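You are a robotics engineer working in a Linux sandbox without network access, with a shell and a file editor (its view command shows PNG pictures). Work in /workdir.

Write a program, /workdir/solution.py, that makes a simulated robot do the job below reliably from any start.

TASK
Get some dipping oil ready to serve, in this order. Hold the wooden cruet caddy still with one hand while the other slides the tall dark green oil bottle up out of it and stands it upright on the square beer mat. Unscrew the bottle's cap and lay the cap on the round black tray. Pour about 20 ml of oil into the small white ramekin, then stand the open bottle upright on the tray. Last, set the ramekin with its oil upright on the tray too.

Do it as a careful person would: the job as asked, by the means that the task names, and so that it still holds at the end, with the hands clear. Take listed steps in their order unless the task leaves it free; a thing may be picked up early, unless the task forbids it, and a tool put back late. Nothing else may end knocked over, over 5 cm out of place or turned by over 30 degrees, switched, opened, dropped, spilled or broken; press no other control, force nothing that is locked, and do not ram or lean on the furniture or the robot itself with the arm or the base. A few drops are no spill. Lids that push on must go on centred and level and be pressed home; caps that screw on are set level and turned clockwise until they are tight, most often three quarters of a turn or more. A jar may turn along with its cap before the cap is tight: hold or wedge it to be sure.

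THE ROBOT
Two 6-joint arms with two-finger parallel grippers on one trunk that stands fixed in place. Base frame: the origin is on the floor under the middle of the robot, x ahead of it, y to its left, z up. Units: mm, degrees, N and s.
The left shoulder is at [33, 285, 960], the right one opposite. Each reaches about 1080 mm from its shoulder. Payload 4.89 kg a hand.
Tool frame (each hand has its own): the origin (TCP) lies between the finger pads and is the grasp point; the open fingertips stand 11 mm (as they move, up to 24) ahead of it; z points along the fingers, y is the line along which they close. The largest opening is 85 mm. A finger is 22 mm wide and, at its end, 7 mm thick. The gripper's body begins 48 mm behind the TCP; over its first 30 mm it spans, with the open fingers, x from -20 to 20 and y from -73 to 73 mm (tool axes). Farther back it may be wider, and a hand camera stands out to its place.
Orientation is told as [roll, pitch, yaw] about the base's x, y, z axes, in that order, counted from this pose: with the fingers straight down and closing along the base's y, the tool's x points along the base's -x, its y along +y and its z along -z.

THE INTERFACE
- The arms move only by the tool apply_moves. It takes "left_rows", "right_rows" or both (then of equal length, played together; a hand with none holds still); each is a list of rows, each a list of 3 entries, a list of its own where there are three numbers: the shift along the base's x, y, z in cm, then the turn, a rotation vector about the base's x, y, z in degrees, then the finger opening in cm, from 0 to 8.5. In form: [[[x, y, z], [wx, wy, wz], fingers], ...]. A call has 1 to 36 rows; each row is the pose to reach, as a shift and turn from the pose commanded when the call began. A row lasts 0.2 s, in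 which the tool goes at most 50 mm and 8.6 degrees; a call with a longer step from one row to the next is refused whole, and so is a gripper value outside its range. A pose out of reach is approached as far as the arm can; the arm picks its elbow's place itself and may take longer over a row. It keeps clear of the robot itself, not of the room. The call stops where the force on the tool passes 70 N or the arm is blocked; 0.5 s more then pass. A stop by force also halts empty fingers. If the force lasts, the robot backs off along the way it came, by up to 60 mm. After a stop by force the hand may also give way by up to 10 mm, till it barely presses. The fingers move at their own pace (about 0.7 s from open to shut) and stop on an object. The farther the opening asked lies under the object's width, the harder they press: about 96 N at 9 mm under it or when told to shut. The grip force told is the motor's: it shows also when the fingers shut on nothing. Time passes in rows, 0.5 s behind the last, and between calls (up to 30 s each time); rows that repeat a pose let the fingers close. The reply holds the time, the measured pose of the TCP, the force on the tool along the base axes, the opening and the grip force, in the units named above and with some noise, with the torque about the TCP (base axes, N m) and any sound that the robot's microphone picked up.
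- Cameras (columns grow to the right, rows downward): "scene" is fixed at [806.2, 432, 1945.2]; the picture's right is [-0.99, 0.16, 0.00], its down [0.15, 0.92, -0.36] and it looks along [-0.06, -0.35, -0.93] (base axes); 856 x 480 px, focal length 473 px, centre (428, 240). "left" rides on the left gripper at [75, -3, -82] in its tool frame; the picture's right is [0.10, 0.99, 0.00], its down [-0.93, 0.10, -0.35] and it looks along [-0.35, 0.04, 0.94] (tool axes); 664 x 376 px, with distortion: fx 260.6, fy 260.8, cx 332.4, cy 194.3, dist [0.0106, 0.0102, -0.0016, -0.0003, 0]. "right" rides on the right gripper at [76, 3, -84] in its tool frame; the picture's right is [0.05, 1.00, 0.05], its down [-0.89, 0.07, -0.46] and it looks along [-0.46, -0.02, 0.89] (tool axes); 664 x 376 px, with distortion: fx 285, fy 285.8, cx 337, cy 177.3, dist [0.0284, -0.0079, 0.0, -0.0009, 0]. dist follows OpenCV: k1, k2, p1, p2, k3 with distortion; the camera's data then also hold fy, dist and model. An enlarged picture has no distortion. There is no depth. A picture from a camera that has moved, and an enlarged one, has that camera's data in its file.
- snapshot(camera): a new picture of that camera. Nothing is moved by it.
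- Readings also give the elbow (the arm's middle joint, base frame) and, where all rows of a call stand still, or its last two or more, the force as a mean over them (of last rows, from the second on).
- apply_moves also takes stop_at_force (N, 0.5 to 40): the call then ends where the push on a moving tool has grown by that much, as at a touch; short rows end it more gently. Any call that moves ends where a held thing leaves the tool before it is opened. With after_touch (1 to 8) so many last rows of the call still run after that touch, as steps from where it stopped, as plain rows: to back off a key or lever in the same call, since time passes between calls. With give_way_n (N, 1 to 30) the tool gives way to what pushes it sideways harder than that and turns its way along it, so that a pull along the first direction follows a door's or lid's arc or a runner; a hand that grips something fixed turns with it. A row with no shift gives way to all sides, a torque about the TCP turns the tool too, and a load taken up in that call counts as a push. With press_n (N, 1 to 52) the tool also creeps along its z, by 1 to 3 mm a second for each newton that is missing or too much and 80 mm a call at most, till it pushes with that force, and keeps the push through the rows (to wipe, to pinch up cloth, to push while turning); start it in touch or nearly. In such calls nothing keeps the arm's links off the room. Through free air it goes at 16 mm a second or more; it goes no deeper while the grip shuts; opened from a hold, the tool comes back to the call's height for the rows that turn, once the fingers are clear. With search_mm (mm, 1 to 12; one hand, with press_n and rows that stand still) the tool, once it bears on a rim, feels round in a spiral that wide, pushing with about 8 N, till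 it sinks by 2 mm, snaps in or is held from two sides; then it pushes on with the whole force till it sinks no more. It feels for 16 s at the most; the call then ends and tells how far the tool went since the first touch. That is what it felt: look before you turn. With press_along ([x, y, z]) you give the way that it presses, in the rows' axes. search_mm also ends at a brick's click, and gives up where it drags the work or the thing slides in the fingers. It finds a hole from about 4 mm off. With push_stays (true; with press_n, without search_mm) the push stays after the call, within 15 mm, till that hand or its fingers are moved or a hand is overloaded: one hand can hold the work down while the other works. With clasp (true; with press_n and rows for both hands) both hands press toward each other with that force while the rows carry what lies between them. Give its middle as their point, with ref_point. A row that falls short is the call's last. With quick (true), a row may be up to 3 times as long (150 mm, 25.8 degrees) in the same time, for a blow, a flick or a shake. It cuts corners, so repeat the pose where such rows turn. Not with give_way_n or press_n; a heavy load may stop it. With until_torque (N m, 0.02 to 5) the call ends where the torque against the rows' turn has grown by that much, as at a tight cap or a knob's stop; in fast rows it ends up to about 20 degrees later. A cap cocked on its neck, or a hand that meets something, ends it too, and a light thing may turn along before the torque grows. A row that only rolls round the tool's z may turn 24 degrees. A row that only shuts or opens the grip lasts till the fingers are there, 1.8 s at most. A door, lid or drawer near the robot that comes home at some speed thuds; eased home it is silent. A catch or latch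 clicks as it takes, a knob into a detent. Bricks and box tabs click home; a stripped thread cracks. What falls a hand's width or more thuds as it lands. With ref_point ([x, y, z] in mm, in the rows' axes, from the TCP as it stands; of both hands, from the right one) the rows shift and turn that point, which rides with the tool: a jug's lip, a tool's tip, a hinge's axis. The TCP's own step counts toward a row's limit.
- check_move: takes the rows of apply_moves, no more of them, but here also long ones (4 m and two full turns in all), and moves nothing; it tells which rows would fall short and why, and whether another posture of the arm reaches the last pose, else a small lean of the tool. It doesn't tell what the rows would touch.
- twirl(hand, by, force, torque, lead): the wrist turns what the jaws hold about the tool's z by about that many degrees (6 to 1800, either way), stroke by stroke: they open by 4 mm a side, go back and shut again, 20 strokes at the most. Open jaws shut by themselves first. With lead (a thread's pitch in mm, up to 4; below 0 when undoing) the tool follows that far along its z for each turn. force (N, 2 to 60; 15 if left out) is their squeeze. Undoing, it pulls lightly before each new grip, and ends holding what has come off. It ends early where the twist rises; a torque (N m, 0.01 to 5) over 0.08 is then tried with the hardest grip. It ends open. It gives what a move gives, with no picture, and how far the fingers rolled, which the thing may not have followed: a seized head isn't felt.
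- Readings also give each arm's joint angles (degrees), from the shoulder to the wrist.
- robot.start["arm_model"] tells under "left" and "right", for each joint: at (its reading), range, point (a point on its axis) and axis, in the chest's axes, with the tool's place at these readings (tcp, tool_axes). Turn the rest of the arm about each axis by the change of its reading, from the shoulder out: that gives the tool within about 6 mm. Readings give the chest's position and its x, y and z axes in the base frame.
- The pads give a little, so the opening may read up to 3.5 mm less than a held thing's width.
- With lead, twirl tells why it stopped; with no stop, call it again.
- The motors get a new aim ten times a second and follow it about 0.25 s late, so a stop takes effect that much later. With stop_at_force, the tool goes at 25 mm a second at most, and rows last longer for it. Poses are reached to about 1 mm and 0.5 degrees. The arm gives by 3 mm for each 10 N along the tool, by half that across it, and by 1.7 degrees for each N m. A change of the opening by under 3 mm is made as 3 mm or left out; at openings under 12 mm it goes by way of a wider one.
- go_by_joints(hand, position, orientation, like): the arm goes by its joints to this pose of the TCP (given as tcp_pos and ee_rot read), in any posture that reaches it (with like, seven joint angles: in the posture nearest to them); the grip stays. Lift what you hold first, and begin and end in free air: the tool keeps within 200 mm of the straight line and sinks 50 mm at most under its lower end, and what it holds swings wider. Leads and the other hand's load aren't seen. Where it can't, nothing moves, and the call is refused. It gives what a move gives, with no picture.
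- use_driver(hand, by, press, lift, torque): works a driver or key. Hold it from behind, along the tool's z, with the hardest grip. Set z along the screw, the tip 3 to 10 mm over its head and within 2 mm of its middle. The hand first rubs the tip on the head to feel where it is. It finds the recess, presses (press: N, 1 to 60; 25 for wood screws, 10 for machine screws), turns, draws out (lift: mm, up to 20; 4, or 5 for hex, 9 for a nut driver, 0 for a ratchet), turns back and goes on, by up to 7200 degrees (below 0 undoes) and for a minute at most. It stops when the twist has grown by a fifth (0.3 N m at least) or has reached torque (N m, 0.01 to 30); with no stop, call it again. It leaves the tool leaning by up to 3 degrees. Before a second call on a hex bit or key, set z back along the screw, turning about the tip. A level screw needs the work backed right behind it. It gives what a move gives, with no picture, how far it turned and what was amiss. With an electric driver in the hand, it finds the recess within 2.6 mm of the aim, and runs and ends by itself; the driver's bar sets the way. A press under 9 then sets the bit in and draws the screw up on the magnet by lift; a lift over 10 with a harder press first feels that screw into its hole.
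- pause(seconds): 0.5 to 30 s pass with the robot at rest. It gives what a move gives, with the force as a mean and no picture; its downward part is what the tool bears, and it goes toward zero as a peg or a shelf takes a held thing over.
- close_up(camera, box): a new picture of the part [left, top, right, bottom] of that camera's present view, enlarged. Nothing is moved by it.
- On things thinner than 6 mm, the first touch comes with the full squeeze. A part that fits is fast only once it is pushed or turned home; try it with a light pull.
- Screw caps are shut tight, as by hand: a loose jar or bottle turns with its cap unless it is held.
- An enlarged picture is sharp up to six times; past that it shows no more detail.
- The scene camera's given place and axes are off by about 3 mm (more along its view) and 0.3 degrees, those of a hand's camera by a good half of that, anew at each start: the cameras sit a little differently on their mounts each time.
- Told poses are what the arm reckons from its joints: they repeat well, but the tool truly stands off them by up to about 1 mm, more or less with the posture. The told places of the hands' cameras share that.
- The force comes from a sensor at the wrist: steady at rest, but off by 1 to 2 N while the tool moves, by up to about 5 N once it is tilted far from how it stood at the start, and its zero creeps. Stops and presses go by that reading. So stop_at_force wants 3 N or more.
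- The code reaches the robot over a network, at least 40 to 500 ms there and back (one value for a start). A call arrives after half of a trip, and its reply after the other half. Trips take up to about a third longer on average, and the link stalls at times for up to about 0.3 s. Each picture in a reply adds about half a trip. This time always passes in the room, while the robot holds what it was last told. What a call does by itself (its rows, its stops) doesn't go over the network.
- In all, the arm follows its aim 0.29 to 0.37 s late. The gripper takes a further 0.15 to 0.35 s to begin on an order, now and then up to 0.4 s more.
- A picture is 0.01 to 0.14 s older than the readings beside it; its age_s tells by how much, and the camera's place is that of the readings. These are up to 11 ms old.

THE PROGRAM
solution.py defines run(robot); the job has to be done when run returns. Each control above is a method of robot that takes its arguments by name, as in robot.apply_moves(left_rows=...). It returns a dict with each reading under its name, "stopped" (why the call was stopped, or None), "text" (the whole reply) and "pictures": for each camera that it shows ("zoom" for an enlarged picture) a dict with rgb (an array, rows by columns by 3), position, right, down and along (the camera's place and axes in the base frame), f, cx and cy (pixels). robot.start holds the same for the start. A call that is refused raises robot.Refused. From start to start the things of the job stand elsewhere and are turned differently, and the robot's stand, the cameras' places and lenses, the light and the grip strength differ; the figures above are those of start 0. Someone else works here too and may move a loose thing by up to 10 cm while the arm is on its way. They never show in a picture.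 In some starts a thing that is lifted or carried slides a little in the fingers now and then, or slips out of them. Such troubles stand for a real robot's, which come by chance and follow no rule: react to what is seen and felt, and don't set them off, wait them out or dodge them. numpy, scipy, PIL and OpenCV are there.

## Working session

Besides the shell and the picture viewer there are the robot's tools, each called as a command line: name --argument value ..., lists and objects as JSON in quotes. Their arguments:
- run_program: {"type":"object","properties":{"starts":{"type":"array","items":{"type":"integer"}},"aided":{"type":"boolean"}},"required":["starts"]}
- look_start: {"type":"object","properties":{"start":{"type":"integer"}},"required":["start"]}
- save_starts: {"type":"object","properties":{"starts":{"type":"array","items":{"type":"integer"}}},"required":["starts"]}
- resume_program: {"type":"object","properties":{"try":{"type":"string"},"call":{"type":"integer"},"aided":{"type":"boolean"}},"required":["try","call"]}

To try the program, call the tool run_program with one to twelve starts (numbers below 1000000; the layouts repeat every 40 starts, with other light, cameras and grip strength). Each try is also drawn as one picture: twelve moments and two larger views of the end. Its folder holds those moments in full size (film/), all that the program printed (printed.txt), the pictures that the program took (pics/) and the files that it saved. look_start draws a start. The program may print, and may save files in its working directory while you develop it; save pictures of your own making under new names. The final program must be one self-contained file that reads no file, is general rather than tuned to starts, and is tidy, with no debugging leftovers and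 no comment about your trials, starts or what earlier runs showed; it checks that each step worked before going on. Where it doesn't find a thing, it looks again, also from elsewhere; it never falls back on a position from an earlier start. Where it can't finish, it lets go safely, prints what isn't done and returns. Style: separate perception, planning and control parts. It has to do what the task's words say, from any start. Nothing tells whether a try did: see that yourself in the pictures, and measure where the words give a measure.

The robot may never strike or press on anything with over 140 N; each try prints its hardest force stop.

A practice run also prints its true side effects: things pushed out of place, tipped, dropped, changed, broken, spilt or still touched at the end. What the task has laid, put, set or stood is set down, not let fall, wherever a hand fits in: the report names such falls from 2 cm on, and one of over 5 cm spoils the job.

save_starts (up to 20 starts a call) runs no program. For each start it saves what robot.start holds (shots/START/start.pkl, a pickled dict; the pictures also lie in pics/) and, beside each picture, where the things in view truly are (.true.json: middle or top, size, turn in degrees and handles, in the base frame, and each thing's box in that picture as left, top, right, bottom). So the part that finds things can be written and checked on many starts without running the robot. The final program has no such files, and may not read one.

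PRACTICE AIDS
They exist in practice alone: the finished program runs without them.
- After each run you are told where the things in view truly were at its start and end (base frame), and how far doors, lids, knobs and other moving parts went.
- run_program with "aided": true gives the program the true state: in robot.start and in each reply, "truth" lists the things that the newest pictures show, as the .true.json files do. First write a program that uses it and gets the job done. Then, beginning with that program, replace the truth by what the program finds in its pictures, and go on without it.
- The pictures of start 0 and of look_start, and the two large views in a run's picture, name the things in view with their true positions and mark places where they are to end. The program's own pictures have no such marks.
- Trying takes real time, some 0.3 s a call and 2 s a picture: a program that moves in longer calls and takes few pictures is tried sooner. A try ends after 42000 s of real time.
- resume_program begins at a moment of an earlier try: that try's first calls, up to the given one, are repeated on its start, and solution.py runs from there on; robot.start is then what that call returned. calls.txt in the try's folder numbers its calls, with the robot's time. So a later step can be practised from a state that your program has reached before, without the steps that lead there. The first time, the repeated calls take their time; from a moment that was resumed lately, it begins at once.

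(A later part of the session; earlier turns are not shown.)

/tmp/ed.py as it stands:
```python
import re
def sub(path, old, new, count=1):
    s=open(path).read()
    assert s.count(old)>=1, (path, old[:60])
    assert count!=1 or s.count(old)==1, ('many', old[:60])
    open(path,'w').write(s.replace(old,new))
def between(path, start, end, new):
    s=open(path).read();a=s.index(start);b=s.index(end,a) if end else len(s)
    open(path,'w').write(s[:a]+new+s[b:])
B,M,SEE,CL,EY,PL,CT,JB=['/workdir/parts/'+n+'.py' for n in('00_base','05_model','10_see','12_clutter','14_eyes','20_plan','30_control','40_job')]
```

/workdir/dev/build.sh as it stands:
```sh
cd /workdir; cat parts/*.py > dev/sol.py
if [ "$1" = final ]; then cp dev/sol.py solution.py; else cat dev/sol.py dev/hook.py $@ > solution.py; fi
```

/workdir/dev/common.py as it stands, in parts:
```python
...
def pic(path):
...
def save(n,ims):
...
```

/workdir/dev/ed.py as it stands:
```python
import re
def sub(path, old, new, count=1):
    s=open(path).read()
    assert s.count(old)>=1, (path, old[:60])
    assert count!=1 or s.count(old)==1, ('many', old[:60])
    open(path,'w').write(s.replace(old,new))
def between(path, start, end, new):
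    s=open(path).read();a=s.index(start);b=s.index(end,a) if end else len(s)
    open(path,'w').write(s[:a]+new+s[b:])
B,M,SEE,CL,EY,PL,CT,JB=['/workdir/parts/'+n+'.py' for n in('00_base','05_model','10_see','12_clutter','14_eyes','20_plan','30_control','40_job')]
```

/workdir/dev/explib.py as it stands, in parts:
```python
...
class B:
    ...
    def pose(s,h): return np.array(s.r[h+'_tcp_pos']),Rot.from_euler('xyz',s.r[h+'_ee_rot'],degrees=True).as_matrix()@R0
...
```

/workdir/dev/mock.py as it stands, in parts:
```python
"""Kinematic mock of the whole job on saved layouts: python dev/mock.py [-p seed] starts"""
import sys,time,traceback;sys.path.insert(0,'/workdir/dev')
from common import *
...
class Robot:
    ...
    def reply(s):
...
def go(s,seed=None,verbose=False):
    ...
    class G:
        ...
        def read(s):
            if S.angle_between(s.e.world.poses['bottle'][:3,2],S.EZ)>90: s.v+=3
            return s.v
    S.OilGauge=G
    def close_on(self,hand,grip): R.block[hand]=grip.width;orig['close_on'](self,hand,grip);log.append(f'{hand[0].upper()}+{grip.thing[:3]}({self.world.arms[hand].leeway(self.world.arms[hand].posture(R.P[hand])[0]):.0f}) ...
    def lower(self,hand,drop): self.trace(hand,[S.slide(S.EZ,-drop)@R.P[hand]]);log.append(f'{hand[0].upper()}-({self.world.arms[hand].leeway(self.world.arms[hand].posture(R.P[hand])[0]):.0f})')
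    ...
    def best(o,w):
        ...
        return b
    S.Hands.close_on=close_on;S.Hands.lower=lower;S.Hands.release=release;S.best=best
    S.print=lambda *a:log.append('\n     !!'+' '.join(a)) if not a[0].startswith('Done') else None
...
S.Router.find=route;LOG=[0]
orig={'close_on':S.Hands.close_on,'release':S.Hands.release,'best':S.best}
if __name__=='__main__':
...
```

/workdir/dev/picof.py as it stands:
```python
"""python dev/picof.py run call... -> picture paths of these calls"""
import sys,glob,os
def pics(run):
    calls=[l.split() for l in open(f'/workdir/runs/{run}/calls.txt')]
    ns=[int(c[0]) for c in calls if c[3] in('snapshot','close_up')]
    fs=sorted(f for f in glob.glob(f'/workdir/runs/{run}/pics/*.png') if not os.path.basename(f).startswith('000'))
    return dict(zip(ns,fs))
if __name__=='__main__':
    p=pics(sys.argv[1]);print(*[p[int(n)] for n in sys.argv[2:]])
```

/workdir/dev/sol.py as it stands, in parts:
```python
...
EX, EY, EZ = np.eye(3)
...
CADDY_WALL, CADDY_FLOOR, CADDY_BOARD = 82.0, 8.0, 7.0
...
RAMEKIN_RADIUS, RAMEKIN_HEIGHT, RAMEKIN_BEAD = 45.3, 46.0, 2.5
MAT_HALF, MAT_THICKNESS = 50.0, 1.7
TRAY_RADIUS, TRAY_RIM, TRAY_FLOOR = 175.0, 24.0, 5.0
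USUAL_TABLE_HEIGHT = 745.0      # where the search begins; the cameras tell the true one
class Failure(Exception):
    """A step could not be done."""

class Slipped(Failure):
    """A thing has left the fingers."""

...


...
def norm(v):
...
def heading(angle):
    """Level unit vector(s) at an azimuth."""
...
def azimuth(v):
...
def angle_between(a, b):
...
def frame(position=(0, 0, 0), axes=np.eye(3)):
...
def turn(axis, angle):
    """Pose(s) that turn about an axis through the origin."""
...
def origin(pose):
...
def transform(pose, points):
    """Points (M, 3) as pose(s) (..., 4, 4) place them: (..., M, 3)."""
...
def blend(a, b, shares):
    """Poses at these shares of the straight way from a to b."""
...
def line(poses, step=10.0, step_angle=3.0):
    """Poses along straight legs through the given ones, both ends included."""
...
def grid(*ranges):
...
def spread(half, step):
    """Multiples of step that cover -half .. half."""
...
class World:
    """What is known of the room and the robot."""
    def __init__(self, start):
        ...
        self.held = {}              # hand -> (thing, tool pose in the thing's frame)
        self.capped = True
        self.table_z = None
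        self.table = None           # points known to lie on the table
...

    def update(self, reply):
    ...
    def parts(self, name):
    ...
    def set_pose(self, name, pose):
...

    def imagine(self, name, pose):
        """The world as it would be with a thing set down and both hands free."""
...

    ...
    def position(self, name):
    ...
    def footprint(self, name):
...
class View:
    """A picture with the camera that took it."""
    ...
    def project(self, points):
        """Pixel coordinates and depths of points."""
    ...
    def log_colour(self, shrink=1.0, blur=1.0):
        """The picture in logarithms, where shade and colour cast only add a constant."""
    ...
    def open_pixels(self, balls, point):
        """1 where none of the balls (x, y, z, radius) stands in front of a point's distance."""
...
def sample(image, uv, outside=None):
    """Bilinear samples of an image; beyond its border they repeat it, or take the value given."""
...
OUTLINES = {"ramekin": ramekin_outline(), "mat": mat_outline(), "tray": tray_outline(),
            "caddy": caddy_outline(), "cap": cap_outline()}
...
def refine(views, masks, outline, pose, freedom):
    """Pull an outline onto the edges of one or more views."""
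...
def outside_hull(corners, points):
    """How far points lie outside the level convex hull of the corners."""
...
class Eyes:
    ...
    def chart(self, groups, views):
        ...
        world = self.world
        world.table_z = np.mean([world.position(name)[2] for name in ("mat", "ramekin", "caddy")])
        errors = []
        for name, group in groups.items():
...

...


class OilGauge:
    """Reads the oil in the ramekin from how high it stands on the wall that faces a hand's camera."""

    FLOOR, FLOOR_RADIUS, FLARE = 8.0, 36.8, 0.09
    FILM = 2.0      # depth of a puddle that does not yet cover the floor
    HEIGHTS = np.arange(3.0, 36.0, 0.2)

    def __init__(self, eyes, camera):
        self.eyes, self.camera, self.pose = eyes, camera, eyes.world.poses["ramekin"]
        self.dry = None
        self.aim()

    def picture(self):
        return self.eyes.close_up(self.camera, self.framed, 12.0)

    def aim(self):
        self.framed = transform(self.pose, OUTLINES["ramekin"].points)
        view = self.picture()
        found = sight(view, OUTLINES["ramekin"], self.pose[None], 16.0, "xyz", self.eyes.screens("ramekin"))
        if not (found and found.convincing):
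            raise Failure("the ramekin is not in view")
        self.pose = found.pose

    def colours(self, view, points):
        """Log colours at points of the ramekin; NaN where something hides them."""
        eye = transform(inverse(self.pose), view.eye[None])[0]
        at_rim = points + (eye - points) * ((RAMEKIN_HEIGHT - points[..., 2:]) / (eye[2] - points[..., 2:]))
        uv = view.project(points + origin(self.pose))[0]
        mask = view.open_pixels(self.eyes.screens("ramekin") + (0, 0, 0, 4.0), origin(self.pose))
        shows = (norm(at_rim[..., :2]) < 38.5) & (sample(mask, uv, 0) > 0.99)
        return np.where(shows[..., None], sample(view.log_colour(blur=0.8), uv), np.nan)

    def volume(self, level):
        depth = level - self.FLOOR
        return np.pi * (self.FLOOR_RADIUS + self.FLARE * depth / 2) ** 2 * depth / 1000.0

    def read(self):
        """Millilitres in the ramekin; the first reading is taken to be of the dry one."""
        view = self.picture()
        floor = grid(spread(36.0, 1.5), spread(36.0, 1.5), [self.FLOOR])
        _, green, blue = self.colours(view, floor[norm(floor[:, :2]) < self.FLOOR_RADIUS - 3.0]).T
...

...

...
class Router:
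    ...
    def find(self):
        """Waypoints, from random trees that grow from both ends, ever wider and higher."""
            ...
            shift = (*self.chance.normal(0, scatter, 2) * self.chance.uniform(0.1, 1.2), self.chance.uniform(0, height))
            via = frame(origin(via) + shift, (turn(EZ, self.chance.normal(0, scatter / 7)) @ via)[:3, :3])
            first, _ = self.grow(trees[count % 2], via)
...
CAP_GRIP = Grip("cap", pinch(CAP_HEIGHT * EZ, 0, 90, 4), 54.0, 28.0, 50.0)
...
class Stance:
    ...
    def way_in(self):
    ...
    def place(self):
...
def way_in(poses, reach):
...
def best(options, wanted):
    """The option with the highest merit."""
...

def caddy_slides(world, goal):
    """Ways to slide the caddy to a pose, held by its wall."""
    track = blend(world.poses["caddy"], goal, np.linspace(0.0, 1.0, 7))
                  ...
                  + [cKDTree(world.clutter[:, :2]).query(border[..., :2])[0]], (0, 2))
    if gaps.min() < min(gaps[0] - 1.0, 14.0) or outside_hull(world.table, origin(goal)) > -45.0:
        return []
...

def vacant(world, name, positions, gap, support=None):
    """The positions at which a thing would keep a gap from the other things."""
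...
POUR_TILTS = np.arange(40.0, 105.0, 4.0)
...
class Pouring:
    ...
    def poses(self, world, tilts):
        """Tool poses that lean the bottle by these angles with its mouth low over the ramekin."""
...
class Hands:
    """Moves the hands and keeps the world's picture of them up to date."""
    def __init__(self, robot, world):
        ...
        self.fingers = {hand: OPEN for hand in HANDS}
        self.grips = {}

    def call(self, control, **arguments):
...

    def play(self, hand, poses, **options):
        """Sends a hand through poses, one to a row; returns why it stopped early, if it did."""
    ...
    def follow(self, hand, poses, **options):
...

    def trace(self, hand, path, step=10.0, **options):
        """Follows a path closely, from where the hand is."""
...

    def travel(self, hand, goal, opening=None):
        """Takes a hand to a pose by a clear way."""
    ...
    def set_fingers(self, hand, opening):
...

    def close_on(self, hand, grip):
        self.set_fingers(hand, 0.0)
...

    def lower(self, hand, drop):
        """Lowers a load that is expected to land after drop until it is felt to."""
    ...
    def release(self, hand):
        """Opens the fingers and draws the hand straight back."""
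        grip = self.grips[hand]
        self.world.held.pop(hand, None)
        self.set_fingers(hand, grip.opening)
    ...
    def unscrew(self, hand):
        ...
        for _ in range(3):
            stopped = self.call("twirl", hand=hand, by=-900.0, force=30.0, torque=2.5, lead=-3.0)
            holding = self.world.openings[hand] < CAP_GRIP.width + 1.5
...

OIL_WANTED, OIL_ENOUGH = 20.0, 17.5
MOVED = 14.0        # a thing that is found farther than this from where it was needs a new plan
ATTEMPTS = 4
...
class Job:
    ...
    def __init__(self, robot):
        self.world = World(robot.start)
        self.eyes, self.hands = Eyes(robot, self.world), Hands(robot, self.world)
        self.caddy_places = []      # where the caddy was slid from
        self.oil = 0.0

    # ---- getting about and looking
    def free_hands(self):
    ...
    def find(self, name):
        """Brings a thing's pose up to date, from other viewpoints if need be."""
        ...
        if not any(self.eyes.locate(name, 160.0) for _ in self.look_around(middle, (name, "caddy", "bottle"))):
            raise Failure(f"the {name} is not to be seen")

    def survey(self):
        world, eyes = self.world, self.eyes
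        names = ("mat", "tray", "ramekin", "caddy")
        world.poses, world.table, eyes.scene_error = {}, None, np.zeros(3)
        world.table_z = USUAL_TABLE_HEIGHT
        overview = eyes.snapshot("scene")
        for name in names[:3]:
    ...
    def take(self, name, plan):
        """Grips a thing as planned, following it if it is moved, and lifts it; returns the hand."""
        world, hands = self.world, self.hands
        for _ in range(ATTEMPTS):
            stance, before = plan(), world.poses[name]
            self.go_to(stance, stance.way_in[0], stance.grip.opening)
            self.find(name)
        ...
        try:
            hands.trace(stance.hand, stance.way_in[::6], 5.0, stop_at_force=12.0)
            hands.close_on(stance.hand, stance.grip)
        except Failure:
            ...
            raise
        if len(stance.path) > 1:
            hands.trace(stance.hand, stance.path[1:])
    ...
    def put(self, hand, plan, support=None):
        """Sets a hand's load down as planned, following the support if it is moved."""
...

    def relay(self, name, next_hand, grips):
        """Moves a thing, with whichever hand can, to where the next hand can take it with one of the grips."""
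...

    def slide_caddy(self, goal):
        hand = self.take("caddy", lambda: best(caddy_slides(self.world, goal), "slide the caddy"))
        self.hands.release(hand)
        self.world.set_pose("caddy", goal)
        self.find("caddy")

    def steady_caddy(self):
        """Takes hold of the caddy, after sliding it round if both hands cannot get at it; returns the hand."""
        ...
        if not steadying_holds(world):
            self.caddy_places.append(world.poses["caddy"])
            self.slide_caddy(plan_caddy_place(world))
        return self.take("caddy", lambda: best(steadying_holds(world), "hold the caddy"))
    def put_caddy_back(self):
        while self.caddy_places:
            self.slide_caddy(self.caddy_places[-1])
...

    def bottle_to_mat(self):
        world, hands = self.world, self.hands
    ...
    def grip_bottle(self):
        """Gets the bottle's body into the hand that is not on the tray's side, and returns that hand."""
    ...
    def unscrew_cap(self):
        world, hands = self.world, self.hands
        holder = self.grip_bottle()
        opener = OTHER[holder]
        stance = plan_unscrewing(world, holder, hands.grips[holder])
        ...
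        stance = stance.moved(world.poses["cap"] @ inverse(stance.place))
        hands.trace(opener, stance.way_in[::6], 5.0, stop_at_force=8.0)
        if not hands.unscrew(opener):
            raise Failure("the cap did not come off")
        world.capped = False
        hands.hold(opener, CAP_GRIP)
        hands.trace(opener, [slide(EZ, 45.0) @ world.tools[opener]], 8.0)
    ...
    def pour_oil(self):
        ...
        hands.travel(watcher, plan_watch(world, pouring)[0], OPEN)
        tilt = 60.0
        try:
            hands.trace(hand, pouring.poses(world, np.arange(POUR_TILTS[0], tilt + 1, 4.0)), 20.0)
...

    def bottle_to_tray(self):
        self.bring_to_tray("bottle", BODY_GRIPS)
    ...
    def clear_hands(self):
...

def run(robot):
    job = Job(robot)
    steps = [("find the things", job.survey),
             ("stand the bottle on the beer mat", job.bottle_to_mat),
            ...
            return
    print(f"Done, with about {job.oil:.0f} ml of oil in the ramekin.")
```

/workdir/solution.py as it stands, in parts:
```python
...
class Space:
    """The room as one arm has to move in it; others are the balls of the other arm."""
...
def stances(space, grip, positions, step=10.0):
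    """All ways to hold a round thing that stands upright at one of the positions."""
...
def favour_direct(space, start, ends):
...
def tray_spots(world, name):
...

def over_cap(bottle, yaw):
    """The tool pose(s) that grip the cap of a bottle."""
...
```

```bash
cd /workdir && cat > /tmp/e2.py <<'E'
import sys;sys.path.insert(0,'/workdir/dev')
from ed import *
between(EY,"class OilGauge",None,'''class OilGauge:
    """Reads the oil in the ramekin from how high it stands on the wall that faces a hand's camera."""

    FLOOR, FLOOR_RADIUS, FLARE = 8.0, 36.8, 0.09
    FILM = 2.0      # depth of a puddle that does not yet cover the floor
    HEIGHTS = np.arange(3.0, 36.0, 0.2)

    def __init__(self, eyes, camera):
        self.eyes, self.camera, self.pose = eyes, camera, eyes.world.poses["ramekin"]
        self.framed = transform(self.pose, OUTLINES["ramekin"].points)

    def picture(self):
        """A new close-up and the mask of what shows in it, with the ramekin still in its place."""
        view = self.eyes.close_up(self.camera, self.framed, 12.0)
        mask = view.open_pixels(self.eyes.screens("ramekin") + (0, 0, 0, 4.0), origin(self.pose))
        found = refine(view, mask, OUTLINES["ramekin"], self.pose, "xyz")
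        if found.match < 0.75 or norm(np.cross(origin(found.pose - self.pose), view.pose[:3, 2])) > 8.0:
            raise Failure("the ramekin is not where it was")
        self.pose = found.pose
        return view, mask

    def colours(self, view, mask, points):
        """Log colours at points inside the ramekin, masked where something hides them."""
        eye = view.eye - origin(self.pose)
        at_rim = points + (eye - points) * ((RAMEKIN_HEIGHT - points[..., 2:]) / (eye[2] - points[..., 2:]))
        uv = view.project(points + origin(self.pose))[0]
        hidden = (norm(at_rim[..., :2]) > 38.5) | (sample(mask, uv, 0) < 0.99)
        return [np.ma.array(channel, mask=hidden) for channel in np.moveaxis(sample(view.log_colour(blur=0.8), uv), -1, 0)]

    def volume(self, level):
        depth = level - self.FLOOR
        return np.pi * (self.FLOOR_RADIUS + self.FLARE * depth / 2) ** 2 * depth / 1000.0

    def read(self):
        """Millilitres in the ramekin: the level is the sharp edge at which the wall's yellow ends."""
        view, mask = self.picture()
        radii = self.FLOOR_RADIUS + self.FLARE * (self.HEIGHTS - self.FLOOR)
        around = heading(azimuth(origin(self.pose) - view.eye) + np.arange(-45.0, 45.0, 0.5))
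        _, green, blue = self.colours(view, mask, radii[:, None, None] * around + self.HEIGHTS[:, None, None] * EZ)
        white = np.ma.median((green - blue)[self.HEIGHTS > 22.0])
        yellow = (np.ma.median(green - blue, 1) - white).filled(0.0)
        level = self.HEIGHTS[np.argmin(yellow > max(0.12, 0.35 * yellow[:10].mean()))]
        if level > self.FLOOR + 1.0:
            level = step_position(self.HEIGHTS, np.gradient(blue, axis=0).mean(1).filled(0.0), level)

        floor = grid(spread(36.0, 1.5), spread(36.0, 1.5), [self.FLOOR])
        _, green, blue = self.colours(view, mask, floor[norm(floor[:, :2]) < self.FLOOR_RADIUS - 3.0])
        wet = np.sum((green - blue).filled(0.0) > white + 0.24) / max(green.count(), 1)
        return max(wet * self.volume(self.FLOOR + self.FILM), self.volume(level))


def step_position(places, slope, near):
    """The middle of the steepest rise near a place."""
    slope = np.convolve(slope, np.hanning(11), "same") * (np.abs(places - near) < 2.5)
    top = np.maximum(slope - 0.6 * slope.max(), 0)
    return places @ top / top.sum() if top.any() else near


''')
# ---- model
sub(M,"        self.capped = True\n","        self.dropped = set()        # things that have to be found again\n        self.capped = True\n")
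sub(M,"    def imagine(",'''    def drop(self, hand):
        """Takes what has slipped out of a hand to have landed straight under it."""
        name, _ = self.held.pop(hand)
        if name != "caddy":
            self.poses[name] = frame((*self.position(name)[:2], self.ground(self.position(name))))
        self.dropped.add(name)

    def ground(self, position):
        floors = {"caddy": CADDY_FLOOR, "tray": TRAY_FLOOR, "mat": MAT_THICKNESS}
        return self.table_z + sum(floor for name, floor in floors.items() if outside_hull(self.footprint(name), position) < 0)

    def imagine(''')
# ---- plan
sub(PL,"(turn(EZ, self.chance.normal(0, scatter / 7)) @ via)[:3, :3])","(turn(EZ, spin) @ via)[:3, :3])")
sub(PL,"            via = frame(origin(via) + shift,","            spin = self.chance.normal(0, scatter / 7 if count % 5 else scatter / 2)\n            via = frame(origin(via) + shift,")
sub(PL,'''def caddy_slides(world, goal):
    """Ways to slide the caddy to a pose, held by its wall."""''','''def caddy_slides(world, goal, gap=14.0):
    """Ways to slide the caddy to a pose, held by its wall, that keep a gap from the other things."""''')
sub(PL,"min(gaps[0] - 1.0, 14.0)","min(gaps[0] - 1.0, gap)")
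sub(PL,"def vacant(",'''def plan_caddy_return(world, home):
    """The pose nearest to its first one that the caddy can be slid to."""
    for goal in blend(home, world.poses["caddy"], np.linspace(0.0, 0.3, 7)):
        if caddy_slides(world, goal, 6.0):
            return goal
    raise Failure("no way was found to slide the caddy back")


def vacant(''')
# ---- control
between(CT,"        self.grips = {}\n","    def play(",'''        self.grips = {}     # hand -> grip, from its way in until it has drawn back

    def call(self, control, **arguments):
        self.reply = getattr(self.robot, control)(**arguments)
        self.world.update(self.reply)
        for hand, (name, _) in list(self.world.held.items()):
            if self.world.openings[hand] < max(0.35 * self.grips[hand].width, self.fingers[hand] + 1.0):
                self.world.drop(hand)
                raise Failure(f"the {name} slipped out of the {hand} hand")
        return self.reply["stopped"]

''')
between(CT,"    def trace(","    def travel(",'''    def trace(self, hand, path, step=10.0, rest=0, **options):
        """Follows a path closely, from where the hand is, and rests at its end for some rows."""
        fine = line([self.world.tools[hand], *path], step / 8, 0.5)
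        self.follow(hand, [*fine[::-8][::-1], *[fine[-1]] * rest], **options)

''')
between(CT,"    def close_on(","    def lower(",'''    def reach_in(self, stance, force):
        self.grips[stance.hand] = stance.grip
        self.trace(stance.hand, stance.way_in[::6], 5.0, stop_at_force=force)

    def close(self, hand):
        grip = self.grips[hand]
        self.set_fingers(hand, 0.0)
        if not -4.5 < self.world.openings[hand] - grip.width < 4.0:
            raise Failure(f"the {hand} hand missed the {grip.thing}")
        self.hold(hand)

    def hold(self, hand):
        self.world.held[hand] = self.grips[hand].thing, self.grips[hand].pose
        self.world.update(self.reply)

''')
sub(CT,'''        grip = self.grips[hand]
        self.world.held.pop(hand, None)''','''        grip = self.grips.pop(hand)
        self.world.held.pop(hand, None)''')
sub(CT,'''            stopped = self.call("twirl"''','''            self.call("twirl"''')
between(B,"class Slipped","# ====","")
# ---- job
sub(JB,'''        self.caddy_places = []      # where the caddy was slid from
        self.oil = 0.0
''','''        self.caddy_home = None      # where the caddy was slid from
        self.oil = 0.0
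        self.dry_tilt = 60.0        # how far the bottle leans without any oil running out
''')
sub(JB,'''        names = ("mat", "tray", "ramekin", "caddy")
        world.poses, world.table, eyes.scene_error = {}, None, np.zeros(3)
        world.table_z = USUAL_TABLE_HEIGHT
''','''        names = ("mat", "ramekin", "tray", "caddy")
        world.poses, world.table_z, eyes.scene_error = {}, USUAL_TABLE_HEIGHT, np.zeros(3)
''')
sub(JB,'''                raise Failure(f"the {name} is not to be seen")
        eyes.chart''','''                raise Failure(f"the {name} is not to be seen")
            world.table_z = np.average([origin(pose)[2] for pose in world.poses.values()],
                                       weights=[1 / eyes.doubts[found][2, 2] for found in world.poses])
        eyes.chart''')
sub(EY,'''        world.table_z = np.mean([world.position(name)[2] for name in ("mat", "ramekin", "caddy")])
''','')
between(JB,"        try:\n            hands.trace(stance.hand, stance.way_in[::6]","        if len(stance.path) > 1",'''        hands.reach_in(stance, 12.0)
        hands.close(stance.hand)
''')
sub(JB,"    def relay(",'''    def recover(self):
        """Draws back a hand that was left empty at a thing, and finds what was dropped."""
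        for hand in self.free_hands():
            if hand in self.hands.grips:
                self.hands.release(hand)
        for name in sorted(self.world.dropped):
            self.find(name)
            self.world.dropped.remove(name)

    def let_go(self):
        """Sets down whatever is still held, at the nearest good place, and takes the hands away."""
        for hand, grip in list(self.hands.grips.items()):
            if grip.thing == "caddy":
                self.hands.release(hand)
            else:
                self.put(hand, lambda: plan_resting_place(self.world, hand, grip))
        self.clear_hands()

    def relay(''')
between(JB,"    def slide_caddy(","    def steady_caddy",'''    def slide_caddy(self, goal):
        hand = self.take("caddy", lambda: best(caddy_slides(self.world, goal, 2.0), "slide the caddy"))
        self.hands.release(hand)
        self.world.set_pose("caddy", goal)
        self.find("caddy")

''')
sub(JB,'''            self.caddy_places.append(world.poses["caddy"])
''','''            if self.caddy_home is None:
                self.caddy_home = world.poses["caddy"]
''')
between(JB,"        while self.caddy_places:","    def bottle_to_mat",'''        if self.caddy_home is not None:
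            self.slide_caddy(plan_caddy_return(self.world, self.caddy_home))

''')
sub(JB,'''        holder = self.grip_bottle()
''','''        if not world.capped:
            return
        holder = self.grip_bottle()
''')
sub(JB,"        hands.trace(opener, stance.way_in[::6], 5.0, stop_at_force=8.0)\n","        hands.reach_in(stance, 8.0)\n")
sub(JB,"hands.hold(opener, CAP_GRIP)","hands.hold(opener)")
between(JB,"        tilt = 60.0\n        try:","    def bottle_to_tray",'''        try:
            self.lean(pouring, 60.0)
            self.find("ramekin")
            if norm(world.position("ramekin") - before) > MOVED:
                raise Failure("the ramekin is not where it was")
            gauge = OilGauge(self.eyes, watcher)
            self.oil = gauge.read()
            while self.oil < OIL_ENOUGH:
                self.trickle(pouring, gauge)
                self.lean(pouring, self.dry_tilt - 7.0, rest=7)
                self.oil = gauge.read()
        finally:
            if world.holder("bottle"):
                self.lean(pouring, POUR_TILTS[0])

    def lean(self, pouring, tilt, rest=0):
        now = angle_between(self.world.poses["bottle"][:3, 2], EZ)
        tilts = np.linspace(now, tilt, 2 + int(abs(tilt - now) / 4.0))[1:]
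        self.hands.trace(pouring.hand, pouring.poses(self.world, tilts), 20.0, rest)

    def trickle(self, pouring, gauge):
        """Leans the bottle on in small steps while little runs out, until the rest is on its way."""
        tilt, no_oil = self.dry_tilt, min(self.oil + 0.3, 5.0)
        while tilt < POUR_TILTS[-1]:
            self.dry_tilt = tilt
            tilt += np.interp(tilt, (60.0, 73.0, 80.0, 83.0), (7.0, 4.0, 1.1, 0.55))
            self.lean(pouring, tilt, rest=5)
            readings, gain = [], np.inf
            while len(readings) < 4 or gain > 0.25:
                self.oil = gauge.read()
                readings.append(self.oil)
                gain = np.mean(np.diff(readings[-3:])) if len(readings) > 1 else 0.0
                if self.oil + OIL_ON_ITS_WAY + 1.4 * gain >= OIL_WANTED:
                    return
                if self.oil < no_oil:
                    break
                time.sleep(0.4)
        raise Failure("no more oil comes")

''')
sub(JB,"OIL_WANTED, OIL_ENOUGH = 20.0, 17.5","OIL_WANTED, OIL_ENOUGH, OIL_ON_ITS_WAY = 20.0, 17.5, 1.0")
sub(JB,"        self.world = World(robot.start)\n","        self.robot, self.world = robot, World(robot.start)\n")
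between(JB,"\n\ndef run(robot)","    job = Job",'''
    def attempt(self, what, step):
        """Tries a step a few times; tells whether it was done."""
        for _ in range(ATTEMPTS):
            try:
                self.recover()
                step()
                return True
            except (Failure, self.robot.Refused) as trouble:
                print(f"Trying to {what}: {trouble}")
        return False


def run(robot):
''')
between(JB,"        for _ in range(ATTEMPTS):\n            try:\n                step()","    print(f\"Done",'''        if not job.attempt(what, step):
            job.attempt("let go", job.let_go)
            print("Not done:", "; ".join(what for what, _ in steps[index:]))
            return
''')
E
python /tmp/e2.py && cat > dev/hook.py <<'E'


# ---------------- DEV HOOK (not part of the final program)
import pickle, traceback
np.set_printoptions(linewidth=250, precision=1, suppress=True)
_N = {'caddy': 'cruet caddy', 'mat': 'beer mat', 'tray': 'round tray', 'ramekin': 'ramekin', 'bottle': 'tall oil bottle', 'cap': 'lid'}
_T, _S = {}, {'n': 0}
_print = print
def _log(*a):
    with open('log.txt', 'a') as f: _print(*a, file=f)
def print(*a): _log('!!', *a); _print(f'#{_S["n"]}', *a)
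def _mid(W, n): return transform(W.poses[n], np.array([[0, 0, {'bottle': 156.5, 'cap': 11, 'ramekin': 23, 'caddy': 192, 'tray': 11.5, 'mat': .8}[n]]]))[0]
def _err(W, n): return (_mid(W, n) - _T[_N[n]]['centre']) if _N[n] in _T and n in W.poses else ''
class _Spy:
    def __init__(s, r): s.r, s.start, s.Refused = r, r.start, r.Refused
    def __getattr__(s, k):
        def f(**a):
            r = getattr(s.r, k)(**a); _S['n'] += 1; W = _S['job'].world
            for o in r.get('truth') or []:
                p = _T.get(o['name']); _T[o['name']] = o
                n = next((n for n in _N if _N[n] == o['name']), None)
                if p and 'centre' in p and not any(W.holder(q) for q in W.parts(n)) and (norm(np.subtract(p['centre'], o['centre'])) > 9 or abs(p.get('tilt', 0) - o.get('tilt', 0)) > 4):
                    print('MOVED', o['name'], np.array(p['centre']), 'by', np.subtract(o['centre'], p['centre']), 'tilt', o.get('tilt'))
            return r
        return f
def _wrap(cls, name):
    def deco(g):
        f = getattr(cls, name); setattr(cls, name, lambda *a, **k: g(f, *a, **k))
    return deco
@_wrap(Job, '__init__')
def _(f, self, robot): _S['job'] = self; f(self, robot)
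@_wrap(Hands, 'call')
def _(f, self, control, **a):
    h = a.get('hand') or ('left' if 'left_rows' in a else 'right'); n = self.world.held.get(h, [None])[0]
    try: return f(self, control, **a)
    finally:
        r = self.reply; W = self.world
        extra = {k: v for k, v in r.items() if not k.startswith(('left_', 'right_', 'chest', 'time', 'text', 'truth', 'pict', 'stopped', 'left joints', 'right joints'))}
        e = _err(W, n) if n else ''
        _log(_S['n'], r['time_s'], h[0], [q.name for q in traceback.extract_stack() if q.name not in ('_', '<lambda>', 'play', 'follow', 'trace')][-1], len(a.get(h + '_rows', [])), np.array(r[h + '_tcp_pos']), 'F', np.array(r[h + '_force']), 'M', r[h + '_moment'], 'w', r[h + '_grip_width'], (r['stopped'] or '')[:110], extra or '',
              f'{n} off {e @ W.poses[n][:3, :3]} tilt {angle_between(W.poses[n][:3, 2], EZ):.1f}/{_T.get(_N[n], {}).get("tilt")}' if len(e) else '')
@_wrap(Eyes, 'sighting')
def _(f, self, name, camera, *a, **k):
    r = f(self, name, camera, *a, **k); _S.setdefault('s', []).append(f'{camera[0]}#{_S["n"]}:' + (f'{r.match:.2f}/{r.in_sight:.2f}' if r else 'NONE')); return r
@_wrap(Eyes, 'locate')
def _(f, self, name, *a, **k):
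    r = f(self, name, *a, **k); _log('  see', name, *_S.pop('s', []), len(r), self.world.position(name), 'err', _err(self.world, name), 'sd', np.sqrt(np.diag(self.doubts.get(name, ANYWHERE)))); return r
@_wrap(OilGauge, 'read')
def _(f, self):
    r = f(self); _log(f'  oil #{_S["n"]} {r:.1f}'); return r
@_wrap(Job, 'survey')
def _(f, self):
    f(self); W = self.world; _log('table', W.table_z, 'scene err', self.eyes.scene_error, 'clutter', len(W.clutter), 'tray', 350 * norm(W.poses['tray'][:3, 0]), _T.get('round tray', {}).get('size'), *[f'{n} {_err(W, n)}' for n in W.poses]); np.save('clutter.npy', W.clutter)
    if _SURVEY_ONLY: raise StopIteration
@_wrap(Job, 'attempt')
def _(f, self, what, step):
    _log('==', what); return f(self, what, step)
_run = run
_SURVEY_ONLY = False
def run(robot):
    try: _run(_Spy(robot))
    except StopIteration: pass
E
sh dev/build.sh; python - <<'E'
import sys;sys.path.insert(0,'/workdir/dev')
from ed import *
m='/workdir/dev/mock.py'
sub(m,"def close_on(self,hand,grip): R.block[hand]=grip.width;orig['close_on'](self,hand,grip)","def close_on(self,hand): grip=self.grips[hand];R.block[hand]=grip.width;orig['close_on'](self,hand)")
sub(m,"S.Hands.close_on=close_on","S.Hands.close=close_on")
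sub(m,"'close_on':S.Hands.close_on","'close_on':S.Hands.close")
sub(m,"            if S.angle_between(s.e.world.poses['bottle'][:3,2],S.EZ)>90: s.v+=3\n","            if S.angle_between(s.e.world.poses['bottle'][:3,2],S.EZ)>90 or s.v: s.v+=3\n")
E
cat > dev/t10.py <<'E'
"""offline gauge: python dev/t10.py run"""
import sys,re,time;sys.path.insert(0,'/workdir/dev')
from common import *
from picof import pics
import sol as S,os
for run in sys.argv[1:]:
    txt=open(f'runs/{run}/'+('log.txt' if os.path.exists(f'runs/{run}/log.txt') else 'printed.txt')).read()
    calls=[(int(a),float(b)) for a,b in re.findall(r'oil #(\d+) (\S+)',txt)]
    if not calls: continue
    p=np.array(re.findall(r'see ramekin.*?\[(.*?)\]',txt[:txt.index('oil #')])[-1].split(),float);P=pics(run)
    class E:
        class world: poses={'ramekin':S.frame(p)}
        def screens(s,*a): return S.NO_BALLS
        def close_up(s,*a): return S.View('x',pic(P[k][:-4]))
    g=S.OilGauge(E(),'x');out=[];t=time.time()
    for k,old in calls: out.append(f'{g.read():.1f}'+(f'({old})' if old else ''))
    print(run,f'{(time.time()-t)/len(calls):.2f}s',*out)
E
python dev/t10.py 011_start{0,13,38}; sh dev/mockall.sh
```

```text
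011_start0 0.03s 0.0 0.0 0.0 0.0 0.0 0.0 0.0 0.0 0.0 0.0 0.0 0.0 0.0 0.0 0.0 0.0 0.0 0.0 0.0 0.0 0.0 0.0 0.0 0.0 0.0 0.0 0.0(0.1) 0.5(0.9) 1.5(2.6) 1.9(3.8) 2.5(6.1) 5.1(125.0) 5.3(7.3) 3.8(6.2) 4.5(8.2) 5.6(7.6) 5.1(6.8) 7.7(8.1) 8.3(8.5) 11.7(11.9) 14.2(14.7) 14.4(14.9) 15.2(15.8) 17.4(18.2) 20.8(21.0)
011_start13 0.03s 0.0 0.0 0.0 0.0 0.0 0.0 0.0 0.0 0.0 0.0 0.0 0.0 0.0 0.0 0.0 0.0 0.0 0.0 0.0 0.0 0.0 0.0 0.0 0.0 0.0 0.0 0.0 3.7(3.8) 7.5(7.7) 8.6(8.6) 12.2(12.4) 14.1(14.6) 16.6(17.3) 21.3(21.5)
011_start38 0.03s 0.0 0.0 0.0 0.0 0.0 0.0 0.0 0.0 0.0 0.0 0.0 0.0 0.0 0.0 0.0 0.0 0.0 0.0 0.0 0.0 0.0 0.0 0.0 0.0 0.0 7.1(125.0) 8.1(8.2) 6.9(7.1) 9.0(9.4) 14.0(14.9) 19.9(20.4)
 0 cpu11 sim212 L+cad(48) m41 lean0 R+bot(20) R-(47) R+bot(40) L-(63) watch(245,41,-136) R-(47) L+ram(56) HIGH242/4 L-(48)
 1 cpu8 sim217 L+cad(49) m41 lean0 R+bot(31) R-(50) R+bot(35) L-(48) watch(335,41,-148) R-(43) L+ram(45) HIGH138/4 L-(48)
 2 cpu7 sim222 L+cad(51) m44 lean0 R+bot(39) R-(50) R+bot(48) L-(55) watch(335,41,-148) R-(33) L+ram(47) HIGH263/4 L-(58)
 3 cpu13 sim249 SLIDE(0,15) L+cad(43) L+cad(40) m37 lean0 R+bot(22) HIGH214/5 R-(66) SLIDE(0,-15) L+cad(50) R+bot(47) L-(50) watch(245,41,-162) R-(33) L+ram(56) HIGH95/4 L-(48)
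 4 cpu10 sim246 SLIDE(0,-15) L+cad(53) L+cad(55) m37 lean0 R+bot(17) R-(32) SLIDE(0,15) L+cad(53) R+bot(28) L-(55) watch(245,41,-136) R-(33) L+ram(42) HIGH115/4 L-(60)
 5 cpu5 sim213 L+cad(8) m45 lean0 R+bot(46) R-(50) R+bot(51) L-(58) watch(335,41,-116) R-(29) R+ram(48) R-(37)
 6 cpu11 sim231 L+cad(58) m34 lean18 R+bot(31) R-(46) R+bot(39) HIGH157/4 L-(45) watch(245,41,-141) HIGH301/5 R-(27) L+ram(37) HIGH211/5 L-(53)
 7 cpu11 sim213 L+cad(48) m44 lean0 R+bot(51) R-(50) R+bot(51) L-(51) watch(336,49,-122) R-(45) L+ram(42) HIGH83/5 L-(47)
 8 cpu11 sim237 L+cad(49) m44 lean0 R+bot(45) R-(49) R+bot(46) L-(52) watch(245,41,-162) R-(49) L+bot(50) L-(53) L+ram(48) HIGH178/3 L-(61)
 9 cpu11 sim265 R+cad(31) m45 lean0 L+bot(53) L-(40) L+bot(39) R-(42) L-(52) L+ram(16) HIGH128/4 L-(48) L+bot(52) watch(245,41,158) L-(37) R+ram(49) R-(48)
10 cpu9 sim213 L+cad(48) m45 lean0 R+bot(43) R-(46) R+bot(37) L-(54) watch(335,41,-94) R-(42) L+ram(44) HIGH82/4 L-(59)
11 cpu9 sim218 L+cad(51) m25 lean13 R+bot(8) R-(49) R+bot(42) L-(64) watch(245,41,-152) R-(33) L+ram(62) HIGH78/5 L-(52)
12 cpu10 sim219 L+cad(46) m37 lean18 R+bot(34) R-(53) R+bot(35) L-(50) watch(245,41,-144) R-(45) L+ram(44) HIGH86/4 L-(48)
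13 cpu9 sim216 L+cad(49) m42 lean0 R+bot(29) R-(48) R+bot(43) L-(49) watch(245,41,-136) R-(41) L+ram(46) HIGH337/4 L-(51)
14 cpu10 sim250 L+cad(58) m36 lean0 R+bot(9) R-(53) R+bot(48) HIGH87/4 L-(65) HIGH234/5 watch(336,49,-176) HIGH300/5 R-(19) R+ram(33) R-(47) L+ram(54) HIGH226/6 L-(53)
15 cpu8 sim222 L+cad(53) m43 lean0 R+bot(24) R-(44) R+bot(43) L-(52) watch(245,41,-136) R-(19) L+ram(45) HIGH278/5 L-(51)
16 cpu11 sim217 L+cad(50) m47 lean0 R+bot(50) R-(50) R+bot(45) HIGH76/3 L-(55) watch(245,41,-132) R-(7) L+ram(64) HIGH83/4 L-(48)
17 cpu9 sim219 L+cad(46) m35 lean0 R+bot(9) R-(51) R+bot(46) L-(46) watch(245,41,-141) R-(34) L+ram(40) HIGH134/4 L-(60)
18 cpu8 sim223 L+cad(47) m44 lean0 R+bot(41) R-(29) R+bot(15) L-(45) watch(245,41,-136) R-(39) L+ram(38) HIGH181/5 L-(53)
19 cpu10 sim235 L+cad(31) m42 lean0 R+bot(24) R-(50) R+bot(55) L-(47) watch(245,41,-146) R-(53) L+bot(53) L-(54) L+ram(44) L-(48)
20 cpu7 sim240 L+cad(41) m37 lean0 R+bot(14) R-(49) R+bot(50) L-(65) watch(245,41,-168) R-(52) L+bot(52) L-(51) L+ram(49) HIGH142/3 L-(62)
21 cpu7 sim223 L+cad(55) m30 lean18 R+bot(20) R-(49) R+bot(44) HIGH67/3 L-(53) watch(245,41,-126) R-(28) L+ram(44) HIGH274/4 L-(47)
22 cpu48 sim271 SLIDE(70,0) L+cad(63) L+cad(44) m39 lean0 R+bot(13) R-(37) SLIDE(70,0) L+cad(61) R+bot(38) L-(67) watch(245,41,149) R-(48) L+bot(47) L-(51) L+ram(48) L-(59)
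23 cpu12 sim220 L+cad(54) m30 lean13 R+bot(15) R-(50) R+bot(51) L-(48) watch(245,41,-152) R-(44) L+ram(57) HIGH111/5 L-(51)
24 cpu9 sim270 R+cad(49) m45 lean0 L+bot(45) L-(51) L+bot(50) HIGH71/4 R-(18) watch(445,41,111) HIGH88/3 L-(51) R+bot(50) R-(42) L+ram(46) HIGH95/5 L-(49) R+ram(49) R-(39)
25 cpu7 sim217 L+cad(8) m43 lean0 R+bot(42) R-(48) R+bot(46) L-(63) watch(245,41,-136) R-(40) L+ram(36) HIGH228/5 L-(45)
26 cpu8 sim214 L+cad(51) m40 lean0 R+bot(22) R-(51) R+bot(47) L-(46) watch(245,41,-132) R-(42) L+ram(47) HIGH94/4 L-(48)
27 cpu9 sim224 L+cad(52) m37 lean18 R+bot(51) R-(52) R+bot(34) L-(40) watch(245,41,-134) R-(28) L+ram(47) HIGH167/4 L-(54)
28 cpu12 sim213 L+cad(42) m44 lean0 R+bot(55) R-(49) R+bot(48) L-(62) watch(245,41,-136) R-(13) L+ram(57) HIGH251/3 L-(56)
29 cpu35 sim279 SLIDE(35,-45) L+cad(65) L+cad(46) m40 lean0 R+bot(12) R-(44) SLIDE(35,45) L+cad(53) R+bot(41) L-(49) watch(245,41,-152) R-(50) L+bot(51) L-(48) L+ram(50) L-(58)
30 cpu7 sim227 L+cad(35) m40 lean0 R+bot(22) HIGH167/4 R-(48) R+bot(39) HIGH70/3 L-(46) watch(445,41,-138) HIGH65/3 R-(32) L+ram(36) HIGH125/3 L-(56)
31 cpu9 sim236 L+cad(50) m39 lean0 R+bot(19) R-(50) R+bot(51) L-(47) watch(245,41,-136) R-(50) L+bot(55) L-(56) L+ram(49) HIGH82/3 L-(58)
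32 cpu11 sim217 L+cad(48) m46 lean0 R+bot(65) R-(43) R+bot(36) HIGH76/4 L-(52) watch(335,41,-148) R-(41) L+ram(54) HIGH90/3 L-(61)
33 cpu19 sim248 SLIDE(35,15) L+cad(25) L+cad(47) m35 lean18 R+bot(16) R-(48) SLIDE(35,-15) L+cad(44) R+bot(50) L-(61) watch(245,41,-136) R-(40) L+ram(58) HIGH92/4 L-(47)
34 cpu8 sim216 L+cad(48) m46 lean0 R+bot(48) R-(30) R+bot(26) L-(62) watch(245,41,-142) R-(36) L+ram(45) HIGH63/3 L-(47)
35 cpu11 sim213 L+cad(45) m35 lean18 R+bot(27) R-(56) R+bot(54) L-(53) watch(245,41,178) R-(36) L+ram(47) L-(52)
36 cpu12 sim257 L+cad(49) m21 lean13 R+bot(4) R-(8) R+bot(8) R-(57) R+bot(54) L-(47) watch(245,41,178) R-(44) L+bot(49) L-(52) L+ram(50) L-(51)
37 cpu9 sim213 L+cad(48) m38 lean0 R+bot(18) R-(52) R+bot(45) L-(54) watch(245,41,-136) R-(35) L+ram(57) HIGH61/4 L-(47)
38 cpu6 sim219 L+cad(17) m38 lean18 R+bot(46) R-(45) R+bot(47) L-(46) watch(245,41,-136) R-(39) L+ram(46) HIGH211/3 L-(44)
39 cpu11 sim214 L+cad(48) m45 lean0 R+bot(39) R-(50) R+bot(51) L-(53) watch(245,41,-136) R-(16) L+ram(62) HIGH83/6 L-(52)
```

```bash
cd /workdir && python - <<'E'
import sys;sys.path.insert(0,'/workdir/dev')
from ed import *
sub(PL,"def over_cap(",'''def plan_resting_place(world, hand, grip):
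    """Where a thing is most easily set down, on the table or the tray."""
    space, spots = Space(world, hand), np.vstack([table_spots(world, grip.thing), tray_spots(world, grip.thing)])
    return best(favour_direct(space, world.tools[hand], stances(space, grip, spots, 15.0)), f"set down the {grip.thing}")


def over_cap(''')
E
sh dev/build.sh; python -m pyflakes solution.py 2>&1 | head
```

```text
python3.13: No module named pyflakes
```

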